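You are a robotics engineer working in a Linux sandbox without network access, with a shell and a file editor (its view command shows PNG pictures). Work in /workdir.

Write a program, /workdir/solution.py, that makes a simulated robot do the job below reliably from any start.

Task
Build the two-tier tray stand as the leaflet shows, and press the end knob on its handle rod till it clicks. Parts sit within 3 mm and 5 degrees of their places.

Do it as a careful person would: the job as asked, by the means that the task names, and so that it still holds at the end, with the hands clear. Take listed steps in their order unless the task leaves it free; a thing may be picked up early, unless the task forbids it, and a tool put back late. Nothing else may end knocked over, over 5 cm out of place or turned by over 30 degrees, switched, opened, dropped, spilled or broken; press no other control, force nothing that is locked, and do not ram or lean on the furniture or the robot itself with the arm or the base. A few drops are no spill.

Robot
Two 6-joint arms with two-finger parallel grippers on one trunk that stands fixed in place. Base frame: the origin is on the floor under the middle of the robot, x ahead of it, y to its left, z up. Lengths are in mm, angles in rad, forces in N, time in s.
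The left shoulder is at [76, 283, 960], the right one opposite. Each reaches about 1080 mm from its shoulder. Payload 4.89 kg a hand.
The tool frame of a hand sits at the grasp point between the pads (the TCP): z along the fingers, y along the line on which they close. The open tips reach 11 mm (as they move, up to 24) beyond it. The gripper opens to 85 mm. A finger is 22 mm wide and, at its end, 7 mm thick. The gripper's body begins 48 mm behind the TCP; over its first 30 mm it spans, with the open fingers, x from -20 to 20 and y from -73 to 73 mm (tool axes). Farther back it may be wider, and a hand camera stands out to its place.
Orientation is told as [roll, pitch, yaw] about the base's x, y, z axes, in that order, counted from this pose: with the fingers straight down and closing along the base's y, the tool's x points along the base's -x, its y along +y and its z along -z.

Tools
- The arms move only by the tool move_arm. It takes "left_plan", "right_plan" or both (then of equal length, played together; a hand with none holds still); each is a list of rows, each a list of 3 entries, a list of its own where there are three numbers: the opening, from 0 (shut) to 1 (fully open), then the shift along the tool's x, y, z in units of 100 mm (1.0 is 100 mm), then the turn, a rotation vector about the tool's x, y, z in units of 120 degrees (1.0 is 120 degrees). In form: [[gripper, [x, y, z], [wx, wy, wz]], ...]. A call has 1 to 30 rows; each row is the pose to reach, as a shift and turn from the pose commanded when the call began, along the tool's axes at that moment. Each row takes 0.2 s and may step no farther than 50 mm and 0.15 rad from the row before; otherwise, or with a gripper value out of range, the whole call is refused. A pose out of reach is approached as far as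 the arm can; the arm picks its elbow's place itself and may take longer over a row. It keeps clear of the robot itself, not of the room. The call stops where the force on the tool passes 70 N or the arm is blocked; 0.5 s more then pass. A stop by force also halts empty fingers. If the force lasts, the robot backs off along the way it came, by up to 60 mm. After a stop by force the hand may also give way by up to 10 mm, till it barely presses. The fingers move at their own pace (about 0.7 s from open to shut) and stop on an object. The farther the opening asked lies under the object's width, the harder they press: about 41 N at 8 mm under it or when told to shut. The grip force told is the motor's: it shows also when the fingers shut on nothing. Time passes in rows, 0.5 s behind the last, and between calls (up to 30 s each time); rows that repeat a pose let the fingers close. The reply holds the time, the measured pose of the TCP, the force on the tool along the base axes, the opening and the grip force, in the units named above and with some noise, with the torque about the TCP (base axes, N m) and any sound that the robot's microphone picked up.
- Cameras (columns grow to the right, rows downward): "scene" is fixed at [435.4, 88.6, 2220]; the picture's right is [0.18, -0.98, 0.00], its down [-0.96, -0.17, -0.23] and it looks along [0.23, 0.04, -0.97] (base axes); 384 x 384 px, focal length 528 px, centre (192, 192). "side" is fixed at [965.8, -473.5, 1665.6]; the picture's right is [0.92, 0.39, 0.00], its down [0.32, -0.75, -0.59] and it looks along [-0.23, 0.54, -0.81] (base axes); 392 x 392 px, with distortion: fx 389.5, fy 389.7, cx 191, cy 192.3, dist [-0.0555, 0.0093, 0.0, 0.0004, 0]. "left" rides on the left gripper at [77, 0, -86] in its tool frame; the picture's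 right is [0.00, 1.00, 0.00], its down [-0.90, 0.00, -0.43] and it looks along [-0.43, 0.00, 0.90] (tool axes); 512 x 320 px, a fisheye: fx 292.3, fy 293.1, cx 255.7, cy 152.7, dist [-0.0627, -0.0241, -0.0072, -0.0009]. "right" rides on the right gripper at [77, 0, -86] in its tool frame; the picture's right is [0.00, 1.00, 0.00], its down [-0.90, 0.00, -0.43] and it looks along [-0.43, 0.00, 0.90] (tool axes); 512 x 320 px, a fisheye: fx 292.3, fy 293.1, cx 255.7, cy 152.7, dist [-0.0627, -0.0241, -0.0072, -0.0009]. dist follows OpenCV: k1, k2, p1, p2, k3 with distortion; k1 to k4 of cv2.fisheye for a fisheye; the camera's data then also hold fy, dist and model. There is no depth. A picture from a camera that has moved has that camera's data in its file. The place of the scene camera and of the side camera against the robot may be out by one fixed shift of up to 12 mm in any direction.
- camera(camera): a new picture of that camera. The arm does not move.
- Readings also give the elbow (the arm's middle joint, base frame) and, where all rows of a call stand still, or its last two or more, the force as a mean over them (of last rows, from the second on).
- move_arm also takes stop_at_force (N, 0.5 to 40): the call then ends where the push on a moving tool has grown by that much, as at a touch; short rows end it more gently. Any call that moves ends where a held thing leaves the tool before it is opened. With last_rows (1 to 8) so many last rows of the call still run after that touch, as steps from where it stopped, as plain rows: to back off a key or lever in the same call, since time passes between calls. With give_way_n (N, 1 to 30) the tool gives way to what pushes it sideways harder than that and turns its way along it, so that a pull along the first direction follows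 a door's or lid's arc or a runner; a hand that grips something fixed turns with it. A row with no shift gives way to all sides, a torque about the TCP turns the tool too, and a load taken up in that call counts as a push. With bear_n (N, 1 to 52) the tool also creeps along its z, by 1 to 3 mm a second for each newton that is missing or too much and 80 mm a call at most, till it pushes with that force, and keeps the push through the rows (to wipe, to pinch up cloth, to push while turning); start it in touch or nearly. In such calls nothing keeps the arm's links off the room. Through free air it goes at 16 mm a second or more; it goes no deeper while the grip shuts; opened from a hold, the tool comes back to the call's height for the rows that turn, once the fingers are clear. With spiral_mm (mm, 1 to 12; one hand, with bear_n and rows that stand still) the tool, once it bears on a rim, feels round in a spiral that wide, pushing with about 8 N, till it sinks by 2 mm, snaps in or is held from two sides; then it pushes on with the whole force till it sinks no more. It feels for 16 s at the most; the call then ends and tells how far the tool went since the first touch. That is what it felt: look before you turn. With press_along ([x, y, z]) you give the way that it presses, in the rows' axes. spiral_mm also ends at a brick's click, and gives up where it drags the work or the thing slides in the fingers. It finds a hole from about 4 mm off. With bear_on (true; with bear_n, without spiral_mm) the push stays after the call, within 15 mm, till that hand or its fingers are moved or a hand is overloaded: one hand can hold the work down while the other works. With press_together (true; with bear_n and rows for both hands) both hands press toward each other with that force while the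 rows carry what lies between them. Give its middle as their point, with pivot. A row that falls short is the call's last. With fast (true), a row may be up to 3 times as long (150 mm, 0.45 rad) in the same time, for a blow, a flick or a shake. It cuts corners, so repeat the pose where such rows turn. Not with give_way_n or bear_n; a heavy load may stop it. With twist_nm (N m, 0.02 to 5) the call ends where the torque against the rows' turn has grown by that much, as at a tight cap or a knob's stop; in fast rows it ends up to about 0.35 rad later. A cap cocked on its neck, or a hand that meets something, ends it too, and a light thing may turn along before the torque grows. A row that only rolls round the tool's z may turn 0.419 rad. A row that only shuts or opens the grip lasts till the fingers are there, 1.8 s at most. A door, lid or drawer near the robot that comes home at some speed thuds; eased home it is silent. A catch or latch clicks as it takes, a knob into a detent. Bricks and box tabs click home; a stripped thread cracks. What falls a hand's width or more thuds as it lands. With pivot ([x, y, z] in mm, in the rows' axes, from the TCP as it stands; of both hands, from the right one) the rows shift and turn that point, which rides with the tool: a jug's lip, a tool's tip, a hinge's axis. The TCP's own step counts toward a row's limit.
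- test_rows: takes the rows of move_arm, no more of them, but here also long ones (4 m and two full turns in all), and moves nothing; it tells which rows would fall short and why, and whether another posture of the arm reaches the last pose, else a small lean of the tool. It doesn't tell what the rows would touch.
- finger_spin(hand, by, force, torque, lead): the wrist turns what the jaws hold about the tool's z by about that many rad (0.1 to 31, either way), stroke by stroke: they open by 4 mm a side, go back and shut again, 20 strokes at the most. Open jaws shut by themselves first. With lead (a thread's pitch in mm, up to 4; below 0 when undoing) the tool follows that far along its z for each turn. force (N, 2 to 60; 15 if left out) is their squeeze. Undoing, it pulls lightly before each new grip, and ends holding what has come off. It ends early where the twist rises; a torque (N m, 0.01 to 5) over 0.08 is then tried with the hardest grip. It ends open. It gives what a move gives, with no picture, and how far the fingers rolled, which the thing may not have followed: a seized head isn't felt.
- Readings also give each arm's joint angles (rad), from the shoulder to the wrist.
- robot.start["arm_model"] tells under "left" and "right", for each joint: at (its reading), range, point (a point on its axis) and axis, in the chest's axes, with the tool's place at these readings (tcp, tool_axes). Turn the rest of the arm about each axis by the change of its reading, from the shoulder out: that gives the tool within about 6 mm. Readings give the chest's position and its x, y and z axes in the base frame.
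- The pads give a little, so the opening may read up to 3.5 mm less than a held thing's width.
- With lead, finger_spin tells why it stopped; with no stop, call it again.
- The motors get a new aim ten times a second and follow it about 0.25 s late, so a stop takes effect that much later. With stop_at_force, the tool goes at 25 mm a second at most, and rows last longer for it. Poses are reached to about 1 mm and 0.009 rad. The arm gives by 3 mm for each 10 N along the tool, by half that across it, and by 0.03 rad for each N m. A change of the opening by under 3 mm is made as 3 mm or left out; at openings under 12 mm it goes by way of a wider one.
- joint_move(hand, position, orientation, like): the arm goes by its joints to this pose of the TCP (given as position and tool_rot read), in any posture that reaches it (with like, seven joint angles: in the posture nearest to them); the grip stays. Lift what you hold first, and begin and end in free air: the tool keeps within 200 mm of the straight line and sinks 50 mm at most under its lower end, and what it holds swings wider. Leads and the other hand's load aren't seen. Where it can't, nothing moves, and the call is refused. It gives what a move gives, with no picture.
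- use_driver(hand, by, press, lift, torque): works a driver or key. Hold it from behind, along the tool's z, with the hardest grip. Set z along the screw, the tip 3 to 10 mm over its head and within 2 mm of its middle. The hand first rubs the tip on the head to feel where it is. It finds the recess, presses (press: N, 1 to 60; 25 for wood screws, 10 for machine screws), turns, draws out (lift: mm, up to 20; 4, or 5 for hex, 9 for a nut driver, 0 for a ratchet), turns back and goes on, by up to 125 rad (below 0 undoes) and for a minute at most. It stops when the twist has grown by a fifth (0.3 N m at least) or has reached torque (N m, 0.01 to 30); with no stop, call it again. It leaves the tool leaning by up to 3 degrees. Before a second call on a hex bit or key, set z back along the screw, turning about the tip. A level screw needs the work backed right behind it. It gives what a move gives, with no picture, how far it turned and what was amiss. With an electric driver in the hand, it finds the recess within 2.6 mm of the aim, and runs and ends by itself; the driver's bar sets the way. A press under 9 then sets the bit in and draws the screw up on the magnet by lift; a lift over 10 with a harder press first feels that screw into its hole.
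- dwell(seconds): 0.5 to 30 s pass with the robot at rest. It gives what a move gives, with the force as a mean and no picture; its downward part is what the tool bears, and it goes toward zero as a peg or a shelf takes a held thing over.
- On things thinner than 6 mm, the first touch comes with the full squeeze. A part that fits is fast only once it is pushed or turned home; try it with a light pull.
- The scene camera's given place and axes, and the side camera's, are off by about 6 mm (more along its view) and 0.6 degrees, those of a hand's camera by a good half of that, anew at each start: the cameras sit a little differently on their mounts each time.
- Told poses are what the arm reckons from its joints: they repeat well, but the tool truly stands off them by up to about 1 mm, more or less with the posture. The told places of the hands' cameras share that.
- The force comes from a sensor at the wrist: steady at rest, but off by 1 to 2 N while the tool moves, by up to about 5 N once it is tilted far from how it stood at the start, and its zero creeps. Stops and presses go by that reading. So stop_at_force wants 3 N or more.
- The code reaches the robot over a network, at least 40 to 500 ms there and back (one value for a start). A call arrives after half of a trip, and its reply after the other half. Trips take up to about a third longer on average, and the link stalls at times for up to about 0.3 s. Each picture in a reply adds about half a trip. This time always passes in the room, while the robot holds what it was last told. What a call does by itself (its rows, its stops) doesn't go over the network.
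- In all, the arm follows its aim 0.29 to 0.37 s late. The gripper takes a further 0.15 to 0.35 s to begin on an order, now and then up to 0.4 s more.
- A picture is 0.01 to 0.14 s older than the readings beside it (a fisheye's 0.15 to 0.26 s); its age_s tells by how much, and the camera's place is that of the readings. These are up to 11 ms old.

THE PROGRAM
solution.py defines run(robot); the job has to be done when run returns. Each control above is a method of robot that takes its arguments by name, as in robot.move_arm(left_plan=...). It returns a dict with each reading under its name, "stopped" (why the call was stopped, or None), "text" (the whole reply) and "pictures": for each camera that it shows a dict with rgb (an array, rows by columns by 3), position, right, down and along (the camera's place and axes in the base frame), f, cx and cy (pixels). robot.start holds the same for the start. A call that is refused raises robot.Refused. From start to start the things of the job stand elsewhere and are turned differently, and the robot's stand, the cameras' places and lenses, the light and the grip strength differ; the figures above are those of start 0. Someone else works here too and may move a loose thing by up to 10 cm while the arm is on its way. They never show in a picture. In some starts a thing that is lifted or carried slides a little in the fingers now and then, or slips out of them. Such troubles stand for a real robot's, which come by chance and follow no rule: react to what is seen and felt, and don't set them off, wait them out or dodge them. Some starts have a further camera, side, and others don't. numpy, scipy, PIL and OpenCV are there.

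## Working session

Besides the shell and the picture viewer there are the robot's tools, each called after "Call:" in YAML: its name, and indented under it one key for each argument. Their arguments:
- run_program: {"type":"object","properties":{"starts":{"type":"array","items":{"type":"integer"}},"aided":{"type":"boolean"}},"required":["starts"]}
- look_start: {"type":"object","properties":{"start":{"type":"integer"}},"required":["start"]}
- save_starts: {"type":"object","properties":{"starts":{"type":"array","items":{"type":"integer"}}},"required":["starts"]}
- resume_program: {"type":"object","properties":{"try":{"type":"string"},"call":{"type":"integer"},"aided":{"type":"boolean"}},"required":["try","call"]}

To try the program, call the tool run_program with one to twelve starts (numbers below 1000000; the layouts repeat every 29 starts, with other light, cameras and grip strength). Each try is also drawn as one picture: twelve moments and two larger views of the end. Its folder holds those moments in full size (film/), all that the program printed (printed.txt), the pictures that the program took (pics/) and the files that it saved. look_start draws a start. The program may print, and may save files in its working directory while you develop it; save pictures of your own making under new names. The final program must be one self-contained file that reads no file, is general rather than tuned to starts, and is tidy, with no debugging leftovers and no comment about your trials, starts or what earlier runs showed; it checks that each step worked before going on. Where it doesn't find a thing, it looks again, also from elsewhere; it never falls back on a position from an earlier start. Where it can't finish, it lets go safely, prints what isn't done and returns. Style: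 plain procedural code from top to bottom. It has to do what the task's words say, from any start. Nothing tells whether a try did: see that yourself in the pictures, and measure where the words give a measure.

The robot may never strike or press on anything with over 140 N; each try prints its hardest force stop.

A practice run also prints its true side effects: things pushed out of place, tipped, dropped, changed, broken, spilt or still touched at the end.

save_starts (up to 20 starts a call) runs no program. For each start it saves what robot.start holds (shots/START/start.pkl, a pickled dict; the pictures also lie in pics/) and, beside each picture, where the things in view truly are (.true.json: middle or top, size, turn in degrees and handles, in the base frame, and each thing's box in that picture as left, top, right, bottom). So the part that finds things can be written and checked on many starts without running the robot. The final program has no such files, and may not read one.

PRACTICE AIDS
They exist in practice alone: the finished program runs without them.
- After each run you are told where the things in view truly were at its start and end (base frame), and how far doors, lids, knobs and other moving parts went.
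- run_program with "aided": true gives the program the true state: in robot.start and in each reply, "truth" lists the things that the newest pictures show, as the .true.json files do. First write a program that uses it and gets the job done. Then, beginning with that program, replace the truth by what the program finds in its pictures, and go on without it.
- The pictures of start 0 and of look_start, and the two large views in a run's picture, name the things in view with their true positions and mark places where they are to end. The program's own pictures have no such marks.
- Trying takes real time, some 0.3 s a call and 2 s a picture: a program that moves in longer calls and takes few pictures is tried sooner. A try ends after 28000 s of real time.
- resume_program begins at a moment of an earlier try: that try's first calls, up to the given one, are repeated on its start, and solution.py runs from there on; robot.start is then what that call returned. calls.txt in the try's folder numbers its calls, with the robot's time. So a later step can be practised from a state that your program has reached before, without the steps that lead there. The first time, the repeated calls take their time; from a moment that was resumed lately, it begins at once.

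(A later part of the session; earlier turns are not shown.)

```bash
cd /workdir && wc -l src/*.py && cat src/p4_world.py
```

```text
   91 src/dev.py
  209 src/p1_base.py
  405 src/p2_vision.py
  222 src/p3_motion.py
  316 src/p4_world.py
  298 src/p5_handling.py
  320 src/p6_steps.py
  113 src/p7_run.py
 1974 total


# ---------------------------------------------------------------- the stand so far

def level(T):
    """A tray's pose laid level, with x pointing away from the robot."""
    return pose(at(T)) @ turn(Z * wrap(heading(T[:3, 0]), np.pi))


def seat(name):
    return STATE["stand"] @ SEATS[name]


def placed(name):
    """Where a part of the stand was last seen."""
    return STATE["stand"] @ STATE["built"][name]


def built_parts():
    return [make_part(kind_of(name), placed(name), 1.0, 0.01) for name in STATE["built"]]


def free_seats(kind):
    return [seat(name) for name in SEATS if kind_of(name) == kind and name not in STATE["built"] and name != "wide"]


def on_its_way_in(part):
    """Whether the part stands in line with its seat."""
    misses = [inverse(T) @ part["T"] for T in free_seats(part["kind"])]
    return any(np.linalg.norm(miss[:2, 3]) < 8 and miss[2, 2] > 0.97 for miss in misses)


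def gap_to(parts, points, radius=0.0):
    """How far balls round the points stay from the parts; less than nothing inside them."""
    gap = 1000.0
    for part in parts:
        local = at(inverse(part["T"]), points)
        for box in MODELS[part["kind"]]["boxes"]:
            beyond = np.maximum(np.min(box, 0) - local, local - np.max(box, 0))
            gap = min(gap, (np.linalg.norm(np.maximum(beyond, 0), axis=1) + np.minimum(beyond.max(1), 0) - radius).min())
    return gap


def gap_to_stand(hand, T, width):
    """How far the hand, its camera and its wrist stay from what is built so far."""
    joints = arm_posture(hand, T)[0]
    links = np.vstack([np.linspace(a, b, 8) for a, b in zip(joints, joints[1:])])
    own = at(T, box_points(hand_boxes(width), 14))
    return gap_to(built_parts(), np.vstack([own, links, at(T @ STATE["camera"][hand])]),
                  np.r_[np.zeros(len(own)), np.full(len(links), 55), 32])


def watch(hand, spots):
    """The hand's pictures from spots given in the stand's frame: target, distance, bearing, tilt."""
    stand, poses, views = STATE["stand"], [], []
    for target, distance, bearing, tilt in spots:
        for further in range(0, 200, 15):
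            T = viewpoint(hand, at(stand, target), distance + further, heading(stand[:3, 0]) + bearing, tilt)
            if gap_to_stand(hand, T, 85) > 25:
                break
        poses.append(T)
    for T in sorted(poses, key=lambda T: np.linalg.norm(at(T) - at(tool(hand)))):
        start = STATE["aim"][hand]
        ways = [[start @ shift(z=-back), T @ shift(z=-back), T] for back in (0, 40, 80, 120)]
        ways.append([at_height(S, max(S[2, 3], STATE["table"] + 320)) for S in (start, T)] + [T])
        way = next((way for way in ways if min(gap_to_stand(hand, S, 85) for S in path(hand, *way[:2], 30)) > 20), ways[-1])
        STATE["grip"][hand] = 85
        views.append(look_from(hand, *([T] if way is ways[0] else way)))
    return views


def measure(views, loose=None):
    """Fit the stand and one part that is not yet in it to the views; note where the stand's parts are."""
    MODELS["stand"] = stand_model(STATE["built"])
    for doubt in (1.0, 3.5):
        stand = make_part("stand", at_height(level(STATE["stand"]), STATE["table"]), (1.5 * doubt, 1.5 * doubt, 1.0),
                          (0.002, 0.002, 0.008 * doubt))
        others = [dict(loose, sigma=loose["sigma"] * doubt)] if loose else []
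        fit([stand, *others], views, slack=(0.7, 0.003), screens=[p for p in built_parts() if p["kind"] == "rod"])
        note("  measured", at(stand["T"]), heading(stand["T"][:3, 0]) * 100, [(p["score"], p["seen"]) for p in [stand, *others]])  # DBG
        if all(convincing(p, 0.1 * (p["kind"] == "knob")) for p in [stand, *others]):
            break
    else:
        raise Trouble("the parts are not where they should be")
    STATE["stand"] = stand["T"]
    parts = {}
    for name in STATE["built"]:
        spread, twist = {"wide": (0.05, 1e-4), "upright": ((0.3, 0.3, 0.2), (0.006, 0.002, 0.01)),
                         "narrow": ((0.6, 0.6, 0.2), 0.003), "rod": ((0.6, 2.0, 0.4), 0.003)}[kind_of(name)]
        T = placed(name) if name == "rod" else seat(name)
        parts[name] = make_part(kind_of(name), T, spread, twist, None if name == "rod" else at(T))
    fit([*parts.values(), *others], views, slack=(0.7, 0.003), reaches=(2.0, 1.5, 1.2), search=False)
    STATE["built"] = {name: inverse(stand["T"]) @ part["T"] for name, part in parts.items()}
    note("    parts", {n: (p["score"], int(p["seen"]), at(inverse(seat(n)) @ p["T"], 200 * Z * (p["kind"] == "upright")) - 200 * Z * (p["kind"] == "upright")) for n, p in parts.items()})  # DBG
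    return others[0] if loose else None


def check_seat(name, views):
    """Count the part as built once the views show it at its seat."""
    part = measure(views, make_part(kind_of(name), seat(name), 1.2, 0.01))
    centre = MODELS[part["kind"]]["middle"]
    miss = inverse(seat(name)) @ part["T"]
    note("seated", name, at(miss, centre) - centre, turn_of(miss))  # DBG
    tolerance = 4.5 if MODELS[part["kind"]]["barrels"] else 2.8
    if np.linalg.norm(at(miss, centre) - centre) > tolerance or np.linalg.norm(turn_of(miss)[:2]) > 0.07:
        raise Trouble(f"the {name} does not sit in its place")
    STATE["built"][name] = inverse(STATE["stand"]) @ part["T"]
    del STATE["leads"][part["kind"]][:1]


# ---------------------------------------------------------------- the table and the loose parts on it

FLAT, ON_SIDE = turn(X * np.pi / 2), turn(Y * np.pi / 2)
LAID_OUT = {"upright": shift(z=21) @ FLAT, "rod": shift(z=24) @ ON_SIDE}       # on their rests
RESTING = {"wide": [np.eye(4)], "narrow": [np.eye(4)], "upright": [shift(z=5) @ FLAT, shift(z=23) @ ON_SIDE],
           "rod": [shift(z=5.85) @ turn(Y * (np.pi / 2 - 0.025))],
           "knob": [np.eye(4), shift(z=13) @ ON_SIDE, shift(z=KNOB) @ turn(X * np.pi)]}


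def stands_free(part, known):
    """Whether the part keeps out of the table and the known parts."""
    points = middle(part)[None] if MODELS[part["kind"]]["barrels"] else body(part["kind"], part["T"])
    return gap_to(known, points) > -2.5 and points[:, 2].min() > STATE["table"] - 4


def find(kind, views, known=()):
    """Places where the views show something like this part as the kit is laid out, the most convincing first."""
    found = []
    for match, T in candidates(views, kind, shift(z=STATE["table"]) @ LAID_OUT.get(kind, np.eye(4)), 4, known):
        height = 0.5 if kind == "knob" else 2
        part = make_part(kind, T, (5, 5, 1.5 * height), (0.004, 0.004, 0.03))
        fit([part], views, slack=(1.0, 0.003), screens=known)
        note("  candidate", kind, middle(part), match, part["score"], part["seen"])  # DBG
        if stands_free(part, known):
            found.append(dict(part, merit=match + part["score"], sigma=np.array([3, 3, height, 0.006, 0.006, 0.02])))
    return sorted(found, key=lambda part: -part["merit"])


def look_again(part, views):
    """The lying part as the views show it, or None where it is no longer there."""
    again = dict(part, guess=part["T"])
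    fit([again], views, screens=built_parts())
    note("  again", part["kind"], middle(again), again["score"], again["seen"])  # DBG
    return again if convincing(again) else None


def look_down(hand, target, distance, bearing, tilt):
    """A picture of a place from high up."""
    T = viewpoint(hand, target, distance, bearing, tilt)
    STATE["grip"][hand] = 85
    return look_from(hand, at_height(STATE["aim"][hand], max(STATE["aim"][hand][2, 3], T[2, 3] - 40)), T)


def sweep(hand):
    """Pictures of the hand's half of the table."""
    spots = ((720, 390, 0.1), (870, 270, 0.25), (720, 120, 0.1))
    return [look_down(hand, (x, 70 + y * SIDE[hand], STATE["table"]), 440, 0.0, tilt) for x, y, tilt in spots]


def survey():
    """Fresh pictures of the whole table, taken by the empty hands; these end parked."""
    STATE["views"], STATE["close_views"] = [], []
    for hand in SIDE:
        park(OTHER[hand])
        if hand not in STATE["held"]:
            STATE["views"] += sweep(hand)
            park(hand)


def onlooker(place):
    """The empty hand that is better placed to look at a place; the other makes way."""
    hand = OTHER[next(iter(STATE["held"]))] if STATE["held"] else "left" if place[1] > 0 else "right"
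    park(OTHER[hand])
    return hand


def look_closely(place):
    """Pictures of a place from above and from two sides, the steepest first."""
    hand = onlooker(place)
    target, ahead = at(inverse(STATE["stand"]), place), heading(place - shoulder(hand)) - heading(STATE["stand"][:3, 0])
    views = watch(hand, [(target, 340, ahead, 0.1), (target, 300, ahead + 0.8, 0.6), (target, 300, ahead - 0.8, 0.6)])
    STATE["close_views"] += views
    return sorted(views, key=lambda view: view["T"][2, 2])


def strewn(kind, T, place, count):
    """Poses like T all round a place, turned any way about the vertical."""
    centre = at(T, MODELS[kind]["middle"])
    steps = RANDOM.uniform(-1, 1, (count, 6)) * (160, 160, 0, 0, 0, np.pi) + np.r_[(place - centre)[:2], 0, 0, 0, 0]
    return scattered(T, centre, steps)


def search_round(lead):
    """The part, however it lies, round the place where it was last seen: caught in the stand, or else below."""
    kind, place, known = lead["kind"], middle(lead), built_parts()
    if place[2] > STATE["table"] + 60:
        poses = [lead["T"]] + [T @ shift(z=z) for T in free_seats(kind) for z in range(0, 300, 5)]
        found = best_fits(kind, np.array(poses), look_closely(place), known)
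        found = [part for part in found if on_its_way_in(part) or stands_free(part, known)]
        if found:
            return found[0]
    place[2] = STATE["table"] + 15
    lying = [shift(z=STATE["table"] + 12 * (kind in LAID_OUT)) @ T for T in RESTING[kind]]
    poses = np.vstack([strewn(kind, T, place, 300000 // len(lying)) for T in lying])
    found = [part for part in best_fits(kind, poses, look_closely(place), known) if stands_free(part, known)]
    return min(found, key=lambda part: np.linalg.norm(middle(part) - place) / 400 - part["score"], default=None)


def locate(kind):
    """A loose part of this kind: follow up the leads to it, then those of a new look over the table."""
    leads = STATE["leads"][kind]
    for afresh in (False, True):
        if afresh:
            survey()
            leads[:] = find(kind, STATE["views"], built_parts())[:3] + [make_part(kind, STATE["stand"], 3, 0.02)]
        while leads:
            part = leads[0] if convincing(leads[0]) and kind != "knob" else search_round(leads[0])
            if part:
                note("located", kind, middle(part), part["T"][:3, 2], part["T"][:3, 0], part["score"])  # DBG
                leads[0] = part
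                return part
            del leads[0]
    raise Trouble(f"no {kind} is to be seen")


def cells_of(points):
    return np.clip(np.round((points[..., :2] - GRID[0, 0]) / CELL), 0, np.array(GRID.shape[:2]) - 1).astype(int)


def room_map(own):
    """For each grid cell, the distance to the nearest thing on the table other than the part own."""
    free, in_sight = np.zeros((2,) + GRID.shape[:2], bool)
    for view in STATE["views"] + STATE["close_views"]:
        seen, known = top_map(view, view["table"], STATE["table"] + 1, [own])
        free |= seen > 0.5
        in_sight |= known
    outside = np.ones(GRID.shape[:2], np.uint8)
    for box in MODELS[own["kind"]]["boxes"]:
        cv2.fillConvexPoly(outside, cv2.convexHull(cells_of(at(own["T"], box_points([box])))[:, ::-1].astype(np.int32)), 0)
    beside = cv2.distanceTransform(outside, cv2.DIST_L2, 3) * CELL
    free |= (beside < 9) | ((beside < 30) & ~in_sight)
    free = cv2.morphologyEx(free.astype(np.uint8), cv2.MORPH_CLOSE, np.ones((3, 3), np.uint8))
    return cv2.distanceTransform(free, cv2.DIST_L2, 5) * CELL


def room_at(room, points):
    return room[tuple(np.moveaxis(cells_of(points), -1, 0))].min(initial=1000)


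# ---------------------------------------------------------------- getting one's bearings

def find_wall(views):
    """The wall stands just beyond the table's left edge."""
    green = sum(top_map(view, view["table"], STATE["table"])[0] > 0.5 for view in views) > 0
    green = cv2.morphologyEx(green.astype(np.uint8), cv2.MORPH_OPEN, np.ones((7, 7), np.uint8))
    _, labels, sizes, _ = cv2.connectedComponentsWithStats(green)
    table = labels == 1 + sizes[1:, cv2.CC_STAT_AREA].argmax()
    return np.percentile([GRID[0, row, 1].max() for row in table if row.any()], 60) + WALL_GAP


def calibrate(hand, tray):
    """Find how the hand's camera really sits, from pictures of the wide tray taken from several sides."""
    ahead = heading(middle(tray) - shoulder(hand))
    views, outlines = [], []
    corners = box_points(MODELS["wide"]["boxes"][1:3])
    for bearing, tilt, roll in ((0.0, 0.3, 1.2), (0.6, 0.75, 0.0), (-0.6, 0.75, 0.0), (0.0, 0.3, -1.2)):
        views.append(look_from(hand, viewpoint(hand, middle(tray), 300, ahead + bearing, tilt, roll)))
        alone = make_part("wide", tray["T"], 6, 0.012)
        fit([alone], views[-1:])
        note("calib", hand, alone["score"], at(alone["T"]), turn_of(alone["T"]))  # DBG
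        if not convincing(alone):
            raise Trouble("the wide tray is not where it was seen")
        outlines.append(project(views[-1], at(alone["T"], corners)))
    flat = pose(at(tray["T"])) @ turn(Z * heading(tray["T"][:3, 0]))

    def poses(s):
        return pose(s[:3]) @ turn(s[3:6] / 500), flat @ pose(s[6:9]) @ turn(Z * s[9] / 500)

    def misfit(s):
        mount, T = poses(s)
        pixels = [project(dict(view, T=view["T"] @ mount), at(T, corners)) for view in views]
        return np.r_[np.ravel(np.subtract(pixels, outlines)), s[:6] / 4]

    mount, T = poses(least_squares(misfit, np.zeros(10)).x)
    for reaches_px in ((3.0, 2.0, 1.5), (2.0, 1.5, 1.2)):
        tray = make_part("wide", level(T), 4, (1e-4, 1e-4, 0.02))
        mount = mount @ refine([tray], [dict(view, T=view["T"] @ mount) for view in views], slack=(0.4, 0.001),
                               mount_slack=(3.0, 0.007), reaches=reaches_px)
        T = tray["T"]
    note("mount", hand, at(mount), turn_of(mount), tray["score"], at(tray["T"]), turn_of(tray["T"]))  # DBG
    if tray["score"] < 0.8:
        raise Trouble("the pictures of the wide tray do not agree")
    return tray, views, mount


def get_bearings():
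    """Calibrate both hand cameras, measure the table and see where the parts lie."""
    views, heights = [], []
    for hand in SIDE:
        park(hand)
    for hand in SIDE:
        own = sweep(hand)
        trays = list(filter(convincing, find("wide", own))) or find("wide", [look("scene")])
        if not trays:
            raise Trouble("the wide tray is not to be seen")
        tray, close, mount = calibrate(hand, trays[0])
        STATE["mount"][hand] = STATE["mount"][hand] @ mount
        views.append([dict(view, T=view["T"] @ mount) for view in own + close])
        heights.append(tray["T"][2, 3])
        park(hand)
    STATE.update(views=views[0][:3] + views[1][:3], close_views=views[0][3:] + views[1][3:],
                 table=np.mean(heights), stand=level(tray["T"]))
    STATE["wall"] = find_wall(views[0][:3])
    note("wall", STATE["wall"])  # DBG
    STATE["leads"] = {kind: find(kind, STATE["views"], [tray])[:2] for kind in RESTING if kind != "wide"}
    STATE["leads"]["wide"] = [tray]
```

```bash
cd /workdir && cat src/p1_base.py src/p2_vision.py
```

```text
"""Build the two-tier tray stand and press the end knob on its handle rod.

Lengths are in mm, angles in rad, poses are 4 x 4 matrices in the base frame.
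The stand's frame lies under the middle of the wide tray: x across it, y along it, z up.
"""
import contextlib

import cv2
import numpy as np
from scipy.ndimage import gaussian_filter, gaussian_filter1d, maximum_filter, maximum_filter1d
from scipy.optimize import least_squares
from scipy.spatial import cKDTree
from scipy.spatial.transform import Rotation

# ---------------------------------------------------------------- the kit

TRAY_HEIGHT, TRAY_WALL, TRAY_FLOOR, TRAY_END = 36.0, 9.0, 6.0, 125.0
TRAY_SIDE = {"wide": 85.0, "narrow": 60.0}
SLOT = 130.5                                   # from a tray's middle to the middle of a slot
FOOT, SHOULDER, HOLE, TOP = 32.0, 121.0, 202.0, 221.0   # along an upright, from its lower end
SHAFT, ROD = 285.0, 309.0                      # along the rod, from its tip
KNOB = 23.0
WALL_GAP = 50.0                                # from the table's left edge to the wall
X, Y, Z = np.eye(3)
RANDOM = np.random.default_rng(0)


# ---------------------------------------------------------------- poses

def pose(place=(0, 0, 0), axes=np.eye(3)):
    T = np.eye(4)
    T[:3, :3], T[:3, 3] = axes, place
    return T


def shift(x=0.0, y=0.0, z=0.0):
    return pose((x, y, z))


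def turn(vector):
    return pose(axes=Rotation.from_rotvec(np.asarray(vector, float)).as_matrix())


def turn_of(T):
    return Rotation.from_matrix(T[:3, :3]).as_rotvec()


def inverse(T):
    return pose(-T[:3, :3].T @ T[:3, 3], T[:3, :3].T)


def at(T, points=(0, 0, 0)):
    return np.asarray(points, float) @ T[:3, :3].T + T[:3, 3]


def unit(v):
    v = np.asarray(v, float)
    return v / (np.linalg.norm(v, axis=-1, keepdims=True) + 1e-12)


def heading(v):
    return np.arctan2(v[1], v[0])


def wrap(angle, period=2 * np.pi):
    return (angle + period / 2) % period - period / 2


def swing(a, b):
    """The shortest turn that takes direction a to direction b."""
    axis = np.cross(a, b)
    return turn(unit(axis) * np.arctan2(np.linalg.norm(axis), np.dot(a, b)))


def moved(T, step, pivot):
    """T shifted by step[:3] and turned by step[3:] about a pivot, all in base axes."""
    return pose(pivot + step[:3]) @ turn(step[3:]) @ pose(-pivot) @ T


# ---------------------------------------------------------------- models of the parts

def line_points(a, b, normal_a, normal_b):
    """Points on an edge: place, tangent and the normals of the two faces that meet there."""
    a, b = np.array(a, float), np.array(b, float)
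    count = max(2, int(np.linalg.norm(b - a) / 2.5))
    places = a + np.linspace(1.5, np.linalg.norm(b - a) - 1.5, count)[:, None] * unit(b - a)
    return np.hstack([places, np.tile(np.r_[unit(b - a), normal_a, normal_b], (count, 1))])


def prism_edges(outline, low, high, facing=(-1, 1), hollow=False):
    """Edges of an anticlockwise outline drawn out along z."""
    corners = np.array([(x, y, 0) for x, y in outline], float)
    normals = np.cross(unit(np.roll(corners, -1, 0) - corners), Z) * (-1 if hollow else 1)
    edges = []
    for a, b, n, before in zip(corners, np.roll(corners, -1, 0), normals, np.roll(normals, 1, 0)):
        edges.append(line_points(a + low * Z, b + low * Z, n, facing[0] * Z))
        edges.append(line_points(a + high * Z, b + high * Z, n, facing[1] * Z))
        edges.append(line_points(a + low * Z, a + high * Z, n, before))
    return edges


def ring_points(centre, radius, normal_a, normal_b):
    """Points on a circle about z; the normals are given as (outward, along z)."""
    angles = np.arange(24) * np.pi / 12
    out = np.c_[np.cos(angles), np.sin(angles), 0 * angles]
    normals = [unit(n[0] * out + n[1] * Z) for n in (normal_a, normal_b)]
    return np.hstack([centre + radius * out, np.cross(Z, out)] + normals)


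def rectangle(x, y, middle=0.0):
    return [(x, middle - y), (x, middle + y), (-x, middle + y), (-x, middle - y)]


def tray_model(side):
    half = [(side, -TRAY_END), (side, TRAY_END), (25, TRAY_END), (25, 143.5), (-25, 143.5), (-25, TRAY_END)]
    edges = prism_edges(half + [(-x, -y) for x, y in half], 0, TRAY_HEIGHT)
    inner, end = side - TRAY_WALL, TRAY_END - TRAY_WALL
    edges += prism_edges(rectangle(inner, end), TRAY_FLOOR, TRAY_HEIGHT, (1, 1), hollow=True)[1::3]
    boxes = [((-side, -TRAY_END, 0), (side, TRAY_END, TRAY_FLOOR))]
    for s in (-1, 1):
        rims = prism_edges(rectangle(15.5, 5.5, s * SLOT), 0, TRAY_HEIGHT, hollow=True)
        edges += rims[0::3] + rims[1::3]
        boxes += [((s * inner, -TRAY_END, 0), (s * side, TRAY_END, TRAY_HEIGHT)),
                  ((-side, s * end, 0), (side, s * TRAY_END, TRAY_HEIGHT)),
                  ((-25, s * TRAY_END, 0), (25, s * 143.5, TRAY_HEIGHT))]
    return dict(edges=edges, boxes=boxes, barrels=[], middle=np.array([0, 0, TRAY_HEIGHT / 2]))


def upright_model():
    half = [(15, 2), (15, FOOT), (23, FOOT), (23, SHOULDER), (15, SHOULDER), (15, TOP - 2)]
    edges = prism_edges(half + [(-x, y) for x, y in half[::-1]], -5, 5)
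    edges += [ring_points(np.array([0, HOLE, 5 * s]), 6.4, (-1, 0), (0, s)) for s in (-1, 1)]
    stood_up = np.kron(np.eye(4), turn(X * np.pi / 2)[:3, :3].T)
    ends = prism_edges(rectangle(13, 3), 0, TOP)
    return dict(edges=[e @ stood_up for e in edges] + ends[0::3] + ends[1::3], barrels=[], middle=TOP / 2 * Z,
                boxes=[((-15, -5, 2), (15, 5, TOP - 2)), ((-23, -5, FOOT), (23, 5, SHOULDER))])


def turned_model(profile):
    """A part turned about z, from its profile of (height, radius)."""
    steps = np.diff(np.array(profile, float), axis=0)
    normals = [(0, -1)] + [(dz, -dr) for dz, dr in steps] + [(0, 1)]
    edges = [ring_points(z * Z, r, normals[i], normals[i + 1]) for i, (z, r) in enumerate(profile)]
    barrels = [(a[0], b[0], a[1]) for a, b in zip(profile, profile[1:]) if a[1] == b[1]]
    return dict(edges=edges, barrels=barrels, middle=profile[-1][0] / 2 * Z,
                boxes=[((-r, -r, low), (r, r, high)) for low, high, r in barrels])


MODELS = {
    "wide": tray_model(TRAY_SIDE["wide"]),
    "narrow": tray_model(TRAY_SIDE["narrow"]),
    "upright": upright_model(),
    "rod": turned_model([(0, 4.0), (2, 5.85), (SHAFT, 5.85), (SHAFT, 13), (ROD - 4, 13), (ROD, 9)]),
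    "knob": turned_model([(0, 6.5), (3, 13), (KNOB - 4, 13), (KNOB, 9)]),
}

SEATS = {
    "wide": np.eye(4),
    "left upright": shift(0, SLOT, TRAY_HEIGHT - FOOT),
    "right upright": shift(0, -SLOT, TRAY_HEIGHT - FOOT),
    "narrow": shift(z=TRAY_HEIGHT - FOOT + SHOULDER),
    "rod": shift(0, SLOT + 5 - SHAFT, TRAY_HEIGHT - FOOT + HOLE) @ swing(Z, Y),
    "knob": shift(0, -SLOT - 8, TRAY_HEIGHT - FOOT + HOLE) @ swing(Z, -Y),
}


def kind_of(name):
    return name.split()[-1]


def stand_model(names):
    """The trays and uprights among these parts as one body, each at its seat."""
    edges, boxes = [], []
    for name in names:
        model, place = MODELS[kind_of(name)], at(SEATS[name])
        if not model["barrels"]:
            edges += [e + np.r_[place, np.zeros(9)] for e in model["edges"]]
            boxes += [np.array(box) + place for box in model["boxes"]]
    return dict(edges=edges, boxes=boxes, barrels=[], middle=MODELS["wide"]["middle"])


def finger_reach(opening):
    """How far the finger tips reach beyond the TCP."""
    return np.sqrt(57.0 ** 2 - (opening / 2 - 5) ** 2) - 33.0


def hand_boxes(opening):
    """The gripper and its wrist in the tool frame."""
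    half, tip = opening / 2, finger_reach(opening)
    boxes = [((-20, -half - 31, -78), (20, half + 31, -48)), ((-39, -45, -170), (39, 45, -70)),
             ((-50, -50, -290), (50, 50, -170))]
    for s in (-1, 1):
        boxes += [((-11, s * half, tip - 38), (11, s * (half + 8), tip)),
                  ((-14, s * half, tip - 52), (14, s * (half + 17), tip - 22)),
                  ((-20, s * half, -60), (20, s * (half + 31), tip - 42))]
    return boxes


def box_points(boxes, step=np.inf):
    """Points all through the boxes, about a step apart; their corners alone without a step."""
    return np.vstack([np.stack(np.meshgrid(*[np.linspace(a, b, 2 + int(abs(b - a) / step)) for a, b in zip(*box)]), -1).reshape(-1, 3)
                      for box in boxes])


def body(kind, T):
    return at(T, box_points(MODELS[kind]["boxes"], 9))


HAND_CORNERS = box_points(hand_boxes(85))


# ---------------------------------------------------------------- pictures

def project(view, points):
    """Pixels of base-frame points; those that the camera cannot see land far outside the picture."""
    lens = view["lens"]
    x, y, z = np.moveaxis(at(inverse(view["T"]), points), -1, 0)
    k = lens.get("dist", np.zeros(5))
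    off_axis = np.hypot(x, y) + 1e-9
    angle = np.arctan2(off_axis, z)
    if lens.get("model") == "fisheye":
        a2, limit = angle ** 2, 1.02
        scale = angle * (1 + a2 * (k[0] + a2 * (k[1] + a2 * (k[2] + a2 * k[3])))) / off_axis
    else:
        r2, limit = np.tan(angle) ** 2, 0.8
        scale = (1 + r2 * (k[0] + r2 * k[1])) / np.maximum(z, 1e-6)
    pixels = np.stack([lens["f"] * x * scale + lens["cx"], lens.get("fy", lens["f"]) * y * scale + lens["cy"]], -1)
    return np.where((angle < limit)[..., None], pixels, -1000.0)


def in_picture(view, pixels, margin=4):
    rows, columns = view["rgb"].shape[:2]
    return np.all((pixels > margin) & (pixels < np.array([columns, rows]) - 1 - margin), -1)


def read_pixels(image, pixels):
    return cv2.remap(image, pixels.astype(np.float32), None, cv2.INTER_LINEAR, borderMode=cv2.BORDER_REPLICATE)


def make_view(picture, mount, hands, tint=None):
    """A picture with its camera, the hands that hide things in it, and its maps of wood and table."""
    rgb = picture["rgb"].astype(np.float32)
    smooth = cv2.GaussianBlur(rgb, (0, 0), 0.7)
    red, green, blue = np.moveaxis(np.log(smooth + 6), -1, 0)
    lit = smooth[..., 1] > 50
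    if tint is None:
        greenish = lit & (blue < green) & (smooth[..., 1] < 240)
        table = greenish & (red - green < np.percentile((red - green)[greenish], 30))
        tint = np.float32([np.median((red - green)[table]), np.median((red - blue)[table])])
    redder, warmer = red - green - tint[0], red - blue - tint[1]
    glare = np.clip((smooth[..., 0] - 235) / 15, 0, 1)
    wood = np.clip((warmer - 0.2 + 0.14 * glare) / (0.14 - 0.08 * glare), 0, 1)
    table = np.clip((0.12 - redder) / 0.06, 0, 1) * lit * (1 - glare)
    warm = np.clip((warmer - 0.03 + 0.05 * glare) / 0.07, 0, 1) * (1 - table)
    around = cv2.blur(table * green, (121, 121)) + 0.01 * np.median(green[table > 0.5])
    pale = wood * np.clip((green - around / (cv2.blur(table, (121, 121)) + 0.01) + 0.1) / 0.2, 0, 1)
    axes = np.column_stack([picture[name] for name in ("right", "down", "along")])
    told = pose(picture["position"], Rotation.from_matrix(axes).as_matrix())
    return dict(rgb=rgb, wood=wood, warm=warm, pale=pale, table=table, tint=tint, T=told @ mount, hands=hands,
                lens={k: v for k, v in picture.items() if k != "rgb"})


def crosses_boxes(T, boxes, points, eye, margin):
    """Which sight lines from the points to the eye pass through boxes given in the frame T."""
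    back = inverse(T)
    start = at(back, points)
    way = at(back, eye) - start + 1e-9
    hit = np.zeros(len(points), bool)
    for corners in boxes:
        a = (np.min(corners, 0) - margin - start) / way
        b = (np.max(corners, 0) + margin - start) / way
        hit |= np.maximum(np.minimum(a, b).max(1), 0) < np.minimum(np.maximum(a, b).min(1), 1)
    return hit


def crosses_barrels(T, barrels, points, eye):
    back = inverse(T)
    start = at(back, points)
    way = at(back, eye) - start + 1e-9
    hit = np.zeros(len(points), bool)
    for low, high, radius in barrels:
        a, b = (low + 0.1 - start[:, 2]) / way[:, 2], (high - 0.1 - start[:, 2]) / way[:, 2]
        first, last = np.maximum(np.minimum(a, b), 0), np.minimum(np.maximum(a, b), 1)
        nearest = np.clip(-(start[:, :2] * way[:, :2]).sum(1) / (way[:, :2] ** 2).sum(1), first, last)
        hit |= (first < last) & (np.linalg.norm(start[:, :2] + nearest[:, None] * way[:, :2], axis=1) < radius - 0.15)
    return hit


def hidden(view, points, parts):
    eye = at(view["T"])
    hit = np.zeros(len(points), bool)
    for T, opening in view["hands"]:
        hit |= crosses_boxes(T, hand_boxes(opening), points, eye, 2.5)
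    for part in parts:
        model = MODELS[part["kind"]]
        if model["barrels"]:
            hit |= crosses_barrels(part["T"], model["barrels"], points, eye)
        else:
            hit |= crosses_boxes(part["T"], model["boxes"], points, eye, -0.05)
    return hit


# ---------------------------------------------------------------- fitting models to edges

def make_part(kind, T, spread, twist, pivot=None):
    """A part believed to be at T, within spread (mm) and twist (rad) about the pivot, along base axes."""
    return dict(kind=kind, T=T, guess=T, sigma=np.r_[np.ones(3) * spread, np.ones(3) * twist],
                pivot=MODELS[kind]["middle"] if pivot is None else at(inverse(T), pivot), score=0.0, seen=0)


def middle(part):
    return at(part["T"], MODELS[part["kind"]]["middle"])


def convincing(part, ease=0.0):
    seen, score = {"knob": (12, 0.56), "rod": (40, 0.66), "upright": (40, 0.62), "stand": (80, 0.55)}.get(part["kind"], (80, 0.66))
    return part["seen"] > seen and part["score"] > score - ease


def visible_edges(view, part, parts):
    """The part's edge points that show in the view, with their pixels and normals in the picture."""
    model, T = MODELS[part["kind"]], part["T"]
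    eye = at(inverse(T), at(view["T"]))
    edges = list(model["edges"])
    for low, high, radius in model["barrels"]:
        aside = np.arccos(min(radius / (np.hypot(eye[0], eye[1]) + 1e-9), 1))
        for s in (-1, 1):
            out = turn(Z * (heading(eye) + s * aside))[:3, 0]
            round_it = 0.5 * np.cross(Z, out)
            edges.append(line_points(low * Z + radius * out, high * Z + radius * out, out + round_it, out - round_it))
    line = np.concatenate([np.full(len(e), i) for i, e in enumerate(edges)])
    place, tangent, normal_a, normal_b = np.hsplit(np.vstack(edges), 4)
    facing_a, facing_b = ((n * (eye - place)).sum(1) > 0 for n in (normal_a, normal_b))
    points = at(T, place)
    pixels = project(view, points)
    keep = np.flatnonzero((facing_a | facing_b) & in_picture(view, pixels))
    keep = keep[~hidden(view, at(T, (place + 0.1 * (normal_a + normal_b))[keep]), parts)]
    points, pixels = points[keep], pixels[keep]
    slope = np.stack([(project(view, points + 0.01 * axis) - pixels) / 0.01 for axis in (X, Y, Z)], -1)
    along = np.einsum("nij,nj->ni", slope, tangent[keep] @ T[:3, :3].T)
    normal = unit(along)[:, ::-1] * (1, -1)
    outward = np.einsum("nij,nj->ni", slope, (normal_a + normal_b)[keep] @ T[:3, :3].T)
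    normal *= np.where((normal * outward).sum(1) < 0, -1, 1)[:, None]
< truncated lines 344-354 >
...["rgb"], across + s * sideways) for s in (-1.2, 0, 1.2)) / 3
    step = offsets[1] - offsets[0]
    change = np.linalg.norm(gaussian_filter1d(colour, 0.7 / step, axis=1, order=1, mode="nearest"), axis=2) / step
    wood = read_pixels(view["warm"], across - 2 * normal)
    wood = np.where(edges["outline"][:, None], wood, np.minimum(wood, read_pixels(view["warm"], across + 2 * normal)))
    level = gaussian_filter1d(colour.mean(2), 2 / step, axis=1, mode="nearest") + 40
    return change, (0.1 + 0.9 * wood) * change / (change + 0.07 * level)


def lever(edges, pivot):
    """Pixels that each edge point moves for a shift and a turn about the pivot."""
    return np.hstack([edges["gain"], np.cross(edges["points"] - pivot, edges["gain"])])


def search_pose(part, views, parts):
    """Move the part to the pose within its spread whose edges match the pictures best."""
    pivot = at(part["T"], part["pivot"])
    offsets = np.arange(-60.0, 61)
    levers, strengths = [], []
    for view in views:
        edges = visible_edges(view, part, parts)
        if len(edges["line"]):
            weight = edges["weight"] * np.where(edges["outline"], 1.0, 0.6) / np.bincount(edges["line"])[edges["line"]] ** 0.3
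            levers.append(lever(edges, pivot))
            strengths.append(edge_strength(view, edges, offsets)[1] ** 2 * weight[:, None])
    if not levers:
        return
    some = RANDOM.permutation(sum(map(len, levers)))[:500]
    levers, strengths = np.vstack(levers)[some], np.vstack(strengths)[some]
    strengths[:, [0, -1]] = 0
    steps = RANDOM.normal(size=(2500, 6)) * part["sigma"]
    for blur in (3.0, 2.5, 2.0, 1.5, 1.0, 1.0, 0.7, 0.7):
        wide = gaussian_filter1d(maximum_filter1d(strengths, 2 * int(blur / 1.5) + 1, axis=1), blur, axis=1)
        index = np.clip(steps @ levers.T + 60.5, 0, 120).astype(int)
        score = wide[np.arange(len(levers)), index].sum(1) * (1 - 0.004 * ((steps / part["sigma"]) ** 2).sum(1))
        best = steps[np.argsort(-score)[:40]]
        a, b, c = RANDOM.integers(40, size=(3, 900))
        steps = np.vstack([best, best[a] + 0.6 * (best[b] - best[c]) + RANDOM.normal(size=(900, 6)) * part["sigma"] * 0.02 * blur])
    part["T"] = moved(part["T"], best[0], pivot)


def match_edges(view, parts, reach, screens=()):
    """For each part its visible edge points, each with the offset to the edge found and a weight."""
    found = [visible_edges(view, part, [*parts, *screens]) for part in parts]
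    pixels, normal = (np.vstack([e[name] for e in found]) for name in ("pixels", "normal"))
    line = np.concatenate([e["line"] + 1000 * i for i, e in enumerate(found)])
    a, b = cKDTree(pixels).query_pairs(5.5, output_type="ndarray").T
    near = (line[a] != line[b]) & (np.abs((normal[a] * normal[b]).sum(1)) > 0.85)
    near &= np.abs(((pixels[a] - pixels[b]) * normal[a]).sum(1)) < 3.5
    crowded = np.zeros(len(line), bool)
    crowded[a[near]] = crowded[b[near]] = True
    offsets = np.arange(-8, 8.1, 0.5)
    for edges, close in zip(found, np.split(crowded, np.cumsum([len(e["line"]) for e in found])[:-1])):
        edges["offset"] = edges["strength"] = np.zeros(len(close))
        if len(close):
            change, strength = edge_strength(view, edges, offsets)
            peak = (change[:, 1:-1] >= change[:, :-2]) & (change[:, 1:-1] > change[:, 2:])
            merit = peak * strength[:, 1:-1] ** 2 * np.exp(-0.5 * (offsets[1:-1] / reach) ** 2)
            rows, i = np.arange(len(close)), merit.argmax(1) + 1
            left, middle, right = change[rows, i - 1], change[rows, i], change[rows, i + 1]
            edges["offset"] = offsets[i] + np.clip(0.25 * (right - left) / (2 * middle - left - right + 1e-6), -0.5, 0.5)
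            edges["strength"] = strength[rows, i] * (merit.max(1) > 0)
        edges["trust"] = edges["weight"] * edges["strength"] ** 2 * np.where(close, 0.25 * edges["outline"], 1.0)
    return found


def refine(parts, views, slack=(0.5, 0.002), mount_slack=(1e-3, 1e-6), reaches=(3.0, 2.0, 1.5, 1.2), screens=()):
    """Fit the parts and the cameras to the edges together.

    Each camera may be off by slack (mm, rad), all alike by mount_slack; that common part is returned.
    """
    first_view = 6 * len(parts)
    size = first_view + 6 * len(views) + 6
    sigma = np.concatenate([p["sigma"] for p in parts] + [np.repeat(slack, 3)] * len(views) + [np.repeat(mount_slack, 3)])
    state = np.zeros(size)
    for i, p in enumerate(parts):
        state[6 * i:6 * i + 6] = np.r_[at(p["T"], p["pivot"]) - at(p["guess"], p["pivot"]), turn_of(p["T"] @ inverse(p["guess"]))]
    for reach in reaches:
        blocks, errors, trusts, owners, marks = [], [], [], [], []
        for j, view in enumerate(views):
            own = first_view + 6 * j
            step = state[own:own + 6] + state[-6:]
            view = dict(view, T=view["T"] @ pose(step[:3]) @ turn(step[3:]))
            for i, edges in enumerate(match_edges(view, parts, reach, screens)):
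                block = np.zeros((len(edges["line"]), size))
                block[:, 6 * i:6 * i + 6] = lever(edges, at(parts[i]["T"], parts[i]["pivot"]))
                block[:, own:own + 6] = block[:, -6:] = -lever(edges, at(view["T"])) @ np.kron(np.eye(2), view["T"][:3, :3])
                blocks.append(block)
                errors.append(edges["offset"])
                trusts.append(edges["trust"])
                owners.append(np.full(len(block), i))
                marks.append(np.c_[edges["weight"] * np.where(edges["outline"], 1.0, 0.3), edges["strength"]])
        A, error, trust, owner, mark = map(np.concatenate, (blocks, errors, trusts, owners, marks))
        step = np.zeros(size)
        for scale in (reach, reach * 0.7, reach * 0.5, reach * 0.4):
            weight = 4 * trust / (1 + ((error - A @ step) / scale) ** 2) ** 2
            step = np.linalg.solve(A.T @ (A * weight[:, None]) + np.diag(sigma ** -2), A.T @ (weight * error) - state / sigma ** 2)
        state += step
        for i, p in enumerate(parts):
            p["T"] = moved(p["T"], step[6 * i:6 * i + 6], at(p["T"], p["pivot"]))
    agrees = (np.abs(error - A @ step) < 1.1) & (mark[:, 1] > 0.3)
    for i, p in enumerate(parts):
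        p["seen"] = mark[owner == i, 0].sum()
        p["score"] = (mark[:, 0] * agrees)[owner == i].sum() / (p["seen"] + 5)
    return pose(state[-6:-3]) @ turn(state[-3:])


def fit(parts, views, search=True, **options):
    """Search for each part whose place is loosely known, then refine them all together."""
    for part in parts:
        others = [p for p in parts if p is not part] + list(options.get("screens", ()))
        loose = max(part["sigma"][:3].max() / 1.2, part["sigma"][3:].max() / 0.02)
        if search and loose > 1:
            trials = [dict(part) for _ in range(4 if loose > 3 else 2)]
            for trial in trials[1:]:
                search_pose(trial, views, others + [trial])
            for trial in trials:
                refine([trial], views, slack=(0.8, 0.003), reaches=(2.5, 1.5), screens=others)
            part["T"] = max(trials, key=lambda p: p["score"] * (p["seen"] + 5) ** 0.3)["T"]
    return refine(parts, views, **options)


# ---------------------------------------------------------------- searching among many poses

def direction_of(normal):
    return np.round(np.arctan2(normal[..., 1], normal[..., 0]) * 8 / np.pi).astype(int) % 8


def edge_maps(view, known):
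    """For each of eight directions, a map of the edges of wood that the known parts leave unexplained."""
    smooth = cv2.GaussianBlur(view["rgb"], (0, 0), 0.8)
    down, right = np.gradient(smooth, axis=(0, 1))
    change = np.array([np.linalg.norm(right * np.cos(a) + down * np.sin(a), axis=2) for a in np.arange(8) * np.pi / 8])
    change = np.maximum(change - np.roll(change, 4, 0), 0)
    strength = (change / (change + 0.05 * (smooth.mean(2) + 40))) ** 2 * maximum_filter(view["warm"], 5)
    explained = np.zeros(strength.shape, bool)
    for part in known:
        edges = visible_edges(view, part, known)
        columns, rows = np.round(edges["pixels"]).astype(int).T
        explained[direction_of(edges["normal"]), rows, columns] = True
    strength[maximum_filter(explained, (3, 5, 5), mode="wrap")] = 0
    return gaussian_filter(maximum_filter(strength, (1, 3, 3)), (0, 1.2, 1.2))


def rate(kind, poses, view, maps):
    """For each of many poses, how well the part's edges would fall on those in the maps."""
    if len(poses) > 10000:
        return np.concatenate([rate(kind, half, view, maps) for half in np.array_split(poses, 2)])
    edges = np.vstack(MODELS[kind]["edges"])
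    place, tangent, normal_a, normal_b = np.hsplit(edges[::len(edges) // 60 + 1], 4)
    axes, origin = poses[:, :3, :3], poses[:, None, :3, 3]
    eye = (at(view["T"]) - origin) @ axes
    facing_a, facing_b = (eye[:, 0] @ n.T > (place * n).sum(1) for n in (normal_a, normal_b))
    weight, place = np.where(facing_a != facing_b, 1, 0.3 * facing_a), place + 0 * eye
    for low, high, radius in MODELS[kind]["barrels"]:
        stations = np.linspace(low + 2, high - 2, 3 + int((high - low) / 15))[:, None] * Z
        sides = np.hstack([stations + s * radius * unit(np.cross(Z, eye)) for s in (-1, 1)])
        place, weight = np.hstack([place, sides]), np.hstack([weight, np.full(sides.shape[:2], 2.0)])
        tangent = np.vstack([tangent, np.tile(Z, (sides.shape[1], 1))])
    pixels, further = (project(view, p @ axes.transpose(0, 2, 1) + origin) for p in (place, place + tangent))
    seen = in_picture(view, pixels)
    columns, rows = np.moveaxis(np.round(pixels).astype(int) * seen[..., None], -1, 0)
    return (maps[(direction_of(further - pixels) + 4) % 8, rows, columns] * seen * weight).sum(1) / weight.sum(1)


def leaders(kind, poses, scores, count):
    """The best poses, no two of them nearly alike."""
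    poses = poses[np.argsort(-scores)[:count * 40]]
    centres = poses[:, :3, :3] @ MODELS[kind]["middle"] + poses[:, :3, 3]
    likeness = np.c_[centres / 20, 3 * poses[:, :3, 2], 3 * np.abs(poses[:, :2, 0]) * (not MODELS[kind]["barrels"])]
    return poses[np.sort(np.unique(np.round(likeness), axis=0, return_index=True)[1])[:count]]


def scattered(T, pivots, steps):
    """Like moved, for many steps at once."""
    change = np.tile(np.eye(4), (len(steps), 1, 1))
    change[:, :3, :3] = Rotation.from_rotvec(steps[:, 3:]).as_matrix()
    change[:, :3, 3] = pivots + steps[:, :3] - (change[:, :3, :3] @ pivots[..., None])[..., 0]
    return change @ T


def best_fits(kind, poses, views, known):
    """Start from many poses, improve the most promising, and return those that the views bear out, best first.

    The first view sorts the poses out; they are then varied most in the ways that it shows least.
    """
    maps = [edge_maps(view, known) for view in views]
    poses = leaders(kind, poses, rate(kind, poses, views[0], maps[0]), 300)
    for scale, count in ((1.0, 150), (0.7, 60), (0.45, 20), (0.25, 8)):
        poses = np.repeat(poses, 30000 // len(poses) // 2, 0)
        centres = poses[:, :3, :3] @ MODELS[kind]["middle"] + poses[:, :3, 3]
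        sight = unit(centres - at(views[0]["T"]))
        noise = RANDOM.normal(size=(len(poses), 6)) * scale * RANDOM.random((len(poses), 1)) ** 0.5
        depth, roll = ((n * sight).sum(1, keepdims=True) * sight for n in np.hsplit(noise, 2))
        poses = scattered(poses, centres, np.c_[3 * noise[:, :3] + 12 * depth, 0.22 * noise[:, 3:] - 0.19 * roll])
        poses = leaders(kind, poses, sum(rate(kind, poses, *pair) for pair in zip(views, maps)), count)
    parts = [make_part(kind, T, 2.5, 0.1 if kind == "knob" else 0.03) for T in poses]
    for part in parts:
        fit([part], views, screens=known)
        note("  tried", kind, middle(part), part["T"][:3, 2], part["score"], part["seen"])  # DBG
    return sorted(filter(convincing, parts), key=lambda part: -part["score"])


# ---------------------------------------------------------------- finding parts on the table

CELL = 3.0
GRID = np.stack(np.meshgrid(np.arange(450, 1250, CELL), np.arange(-700, 900, CELL), indexing="ij"), -1)


def top_map(view, image, height, screens=()):
    """The image laid on the grid at a height, and which cells are in sight."""
    points = np.dstack([GRID, np.full(GRID.shape[:2], height)])
    pixels = project(view, points)
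    known = in_picture(view, pixels, 1)
    known[known] = ~hidden(view, points[known], screens)
    return read_pixels(image, pixels) * known, known


def wood_map(views, kind, heights, screens):
    """Seen from above: 1 where the views show wood at these heights, -1 where one shows the table."""
    total, count = np.zeros((2,) + GRID.shape[:2], np.float32)
    for view in views:
        if kind in ("upright", "rod"):
            image = view["pale"] - np.maximum(view["table"], view["wood"] - view["pale"])
        else:
            image = view["wood"] - view["table"]
        for height in heights:
            seen, known = top_map(view, image, height, screens)
            weight = known * np.where(seen < 0, 2, 1) / np.linalg.norm(GRID - at(view["T"])[:2], axis=-1).clip(250) ** 2
            total += seen * weight
            count += weight
    return total / (count + 1e-12)


def footprint(kind, T):
    """A template of the part at T seen from above: positive on it, negative in a band round it."""
    model = MODELS[kind]
    half = int(np.linalg.norm(model["middle"] * 2) / 2 / CELL) + 12 if kind not in TRAY_SIDE else 58
    inside = np.zeros((2 * half + 1, 2 * half + 1), np.uint8)
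    for box in model["boxes"]:
        cells = (at(T, box_points([box])) - at(T, model["middle"]))[:, 1::-1] / CELL + half
        cv2.fillConvexPoly(inside, cv2.convexHull(np.round(cells * 16).astype(np.int32)), 1, shift=4)
    inside = cv2.erode(inside, np.ones((2, 2), np.uint8))
    band = (cv2.distanceTransform(1 - inside, cv2.DIST_L2, 3) < 4.5) & (inside == 0)
    return (0.5 * inside / inside.sum() - 0.5 * band / band.sum()).astype(np.float32)


def candidates(views, kind, lying, count, screens):
    """The best places for a part that rests like the pose lying, turned any way about the vertical."""
    model = MODELS[kind]
    middle = at(lying, model["middle"])
    seen = wood_map(views, kind, middle[2] + np.array((-18, 18) if kind in TRAY_SIDE else (0,)), screens)
    degrees = [0] if kind == "knob" else range(0, 180 if kind in TRAY_SIDE else 360, 4)
    poses = [turn(Z * np.radians(d)) @ pose(-middle) @ lying for d in degrees]
    scores = np.array([cv2.filter2D(seen, -1, footprint(kind, T), borderType=cv2.BORDER_CONSTANT) for T in poses])
    best, found = scores.max(0), []
    while len(found) < count and best.max() > 0.4:
        i, j = np.unravel_index(best.argmax(), best.shape)
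        found.append((best[i, j], shift(*GRID[i, j], middle[2]) @ poses[scores[:, i, j].argmax()]))
        best[np.linalg.norm(GRID - GRID[i, j], axis=-1) < (30 if kind == "knob" else 70)] = 0
    return found
```

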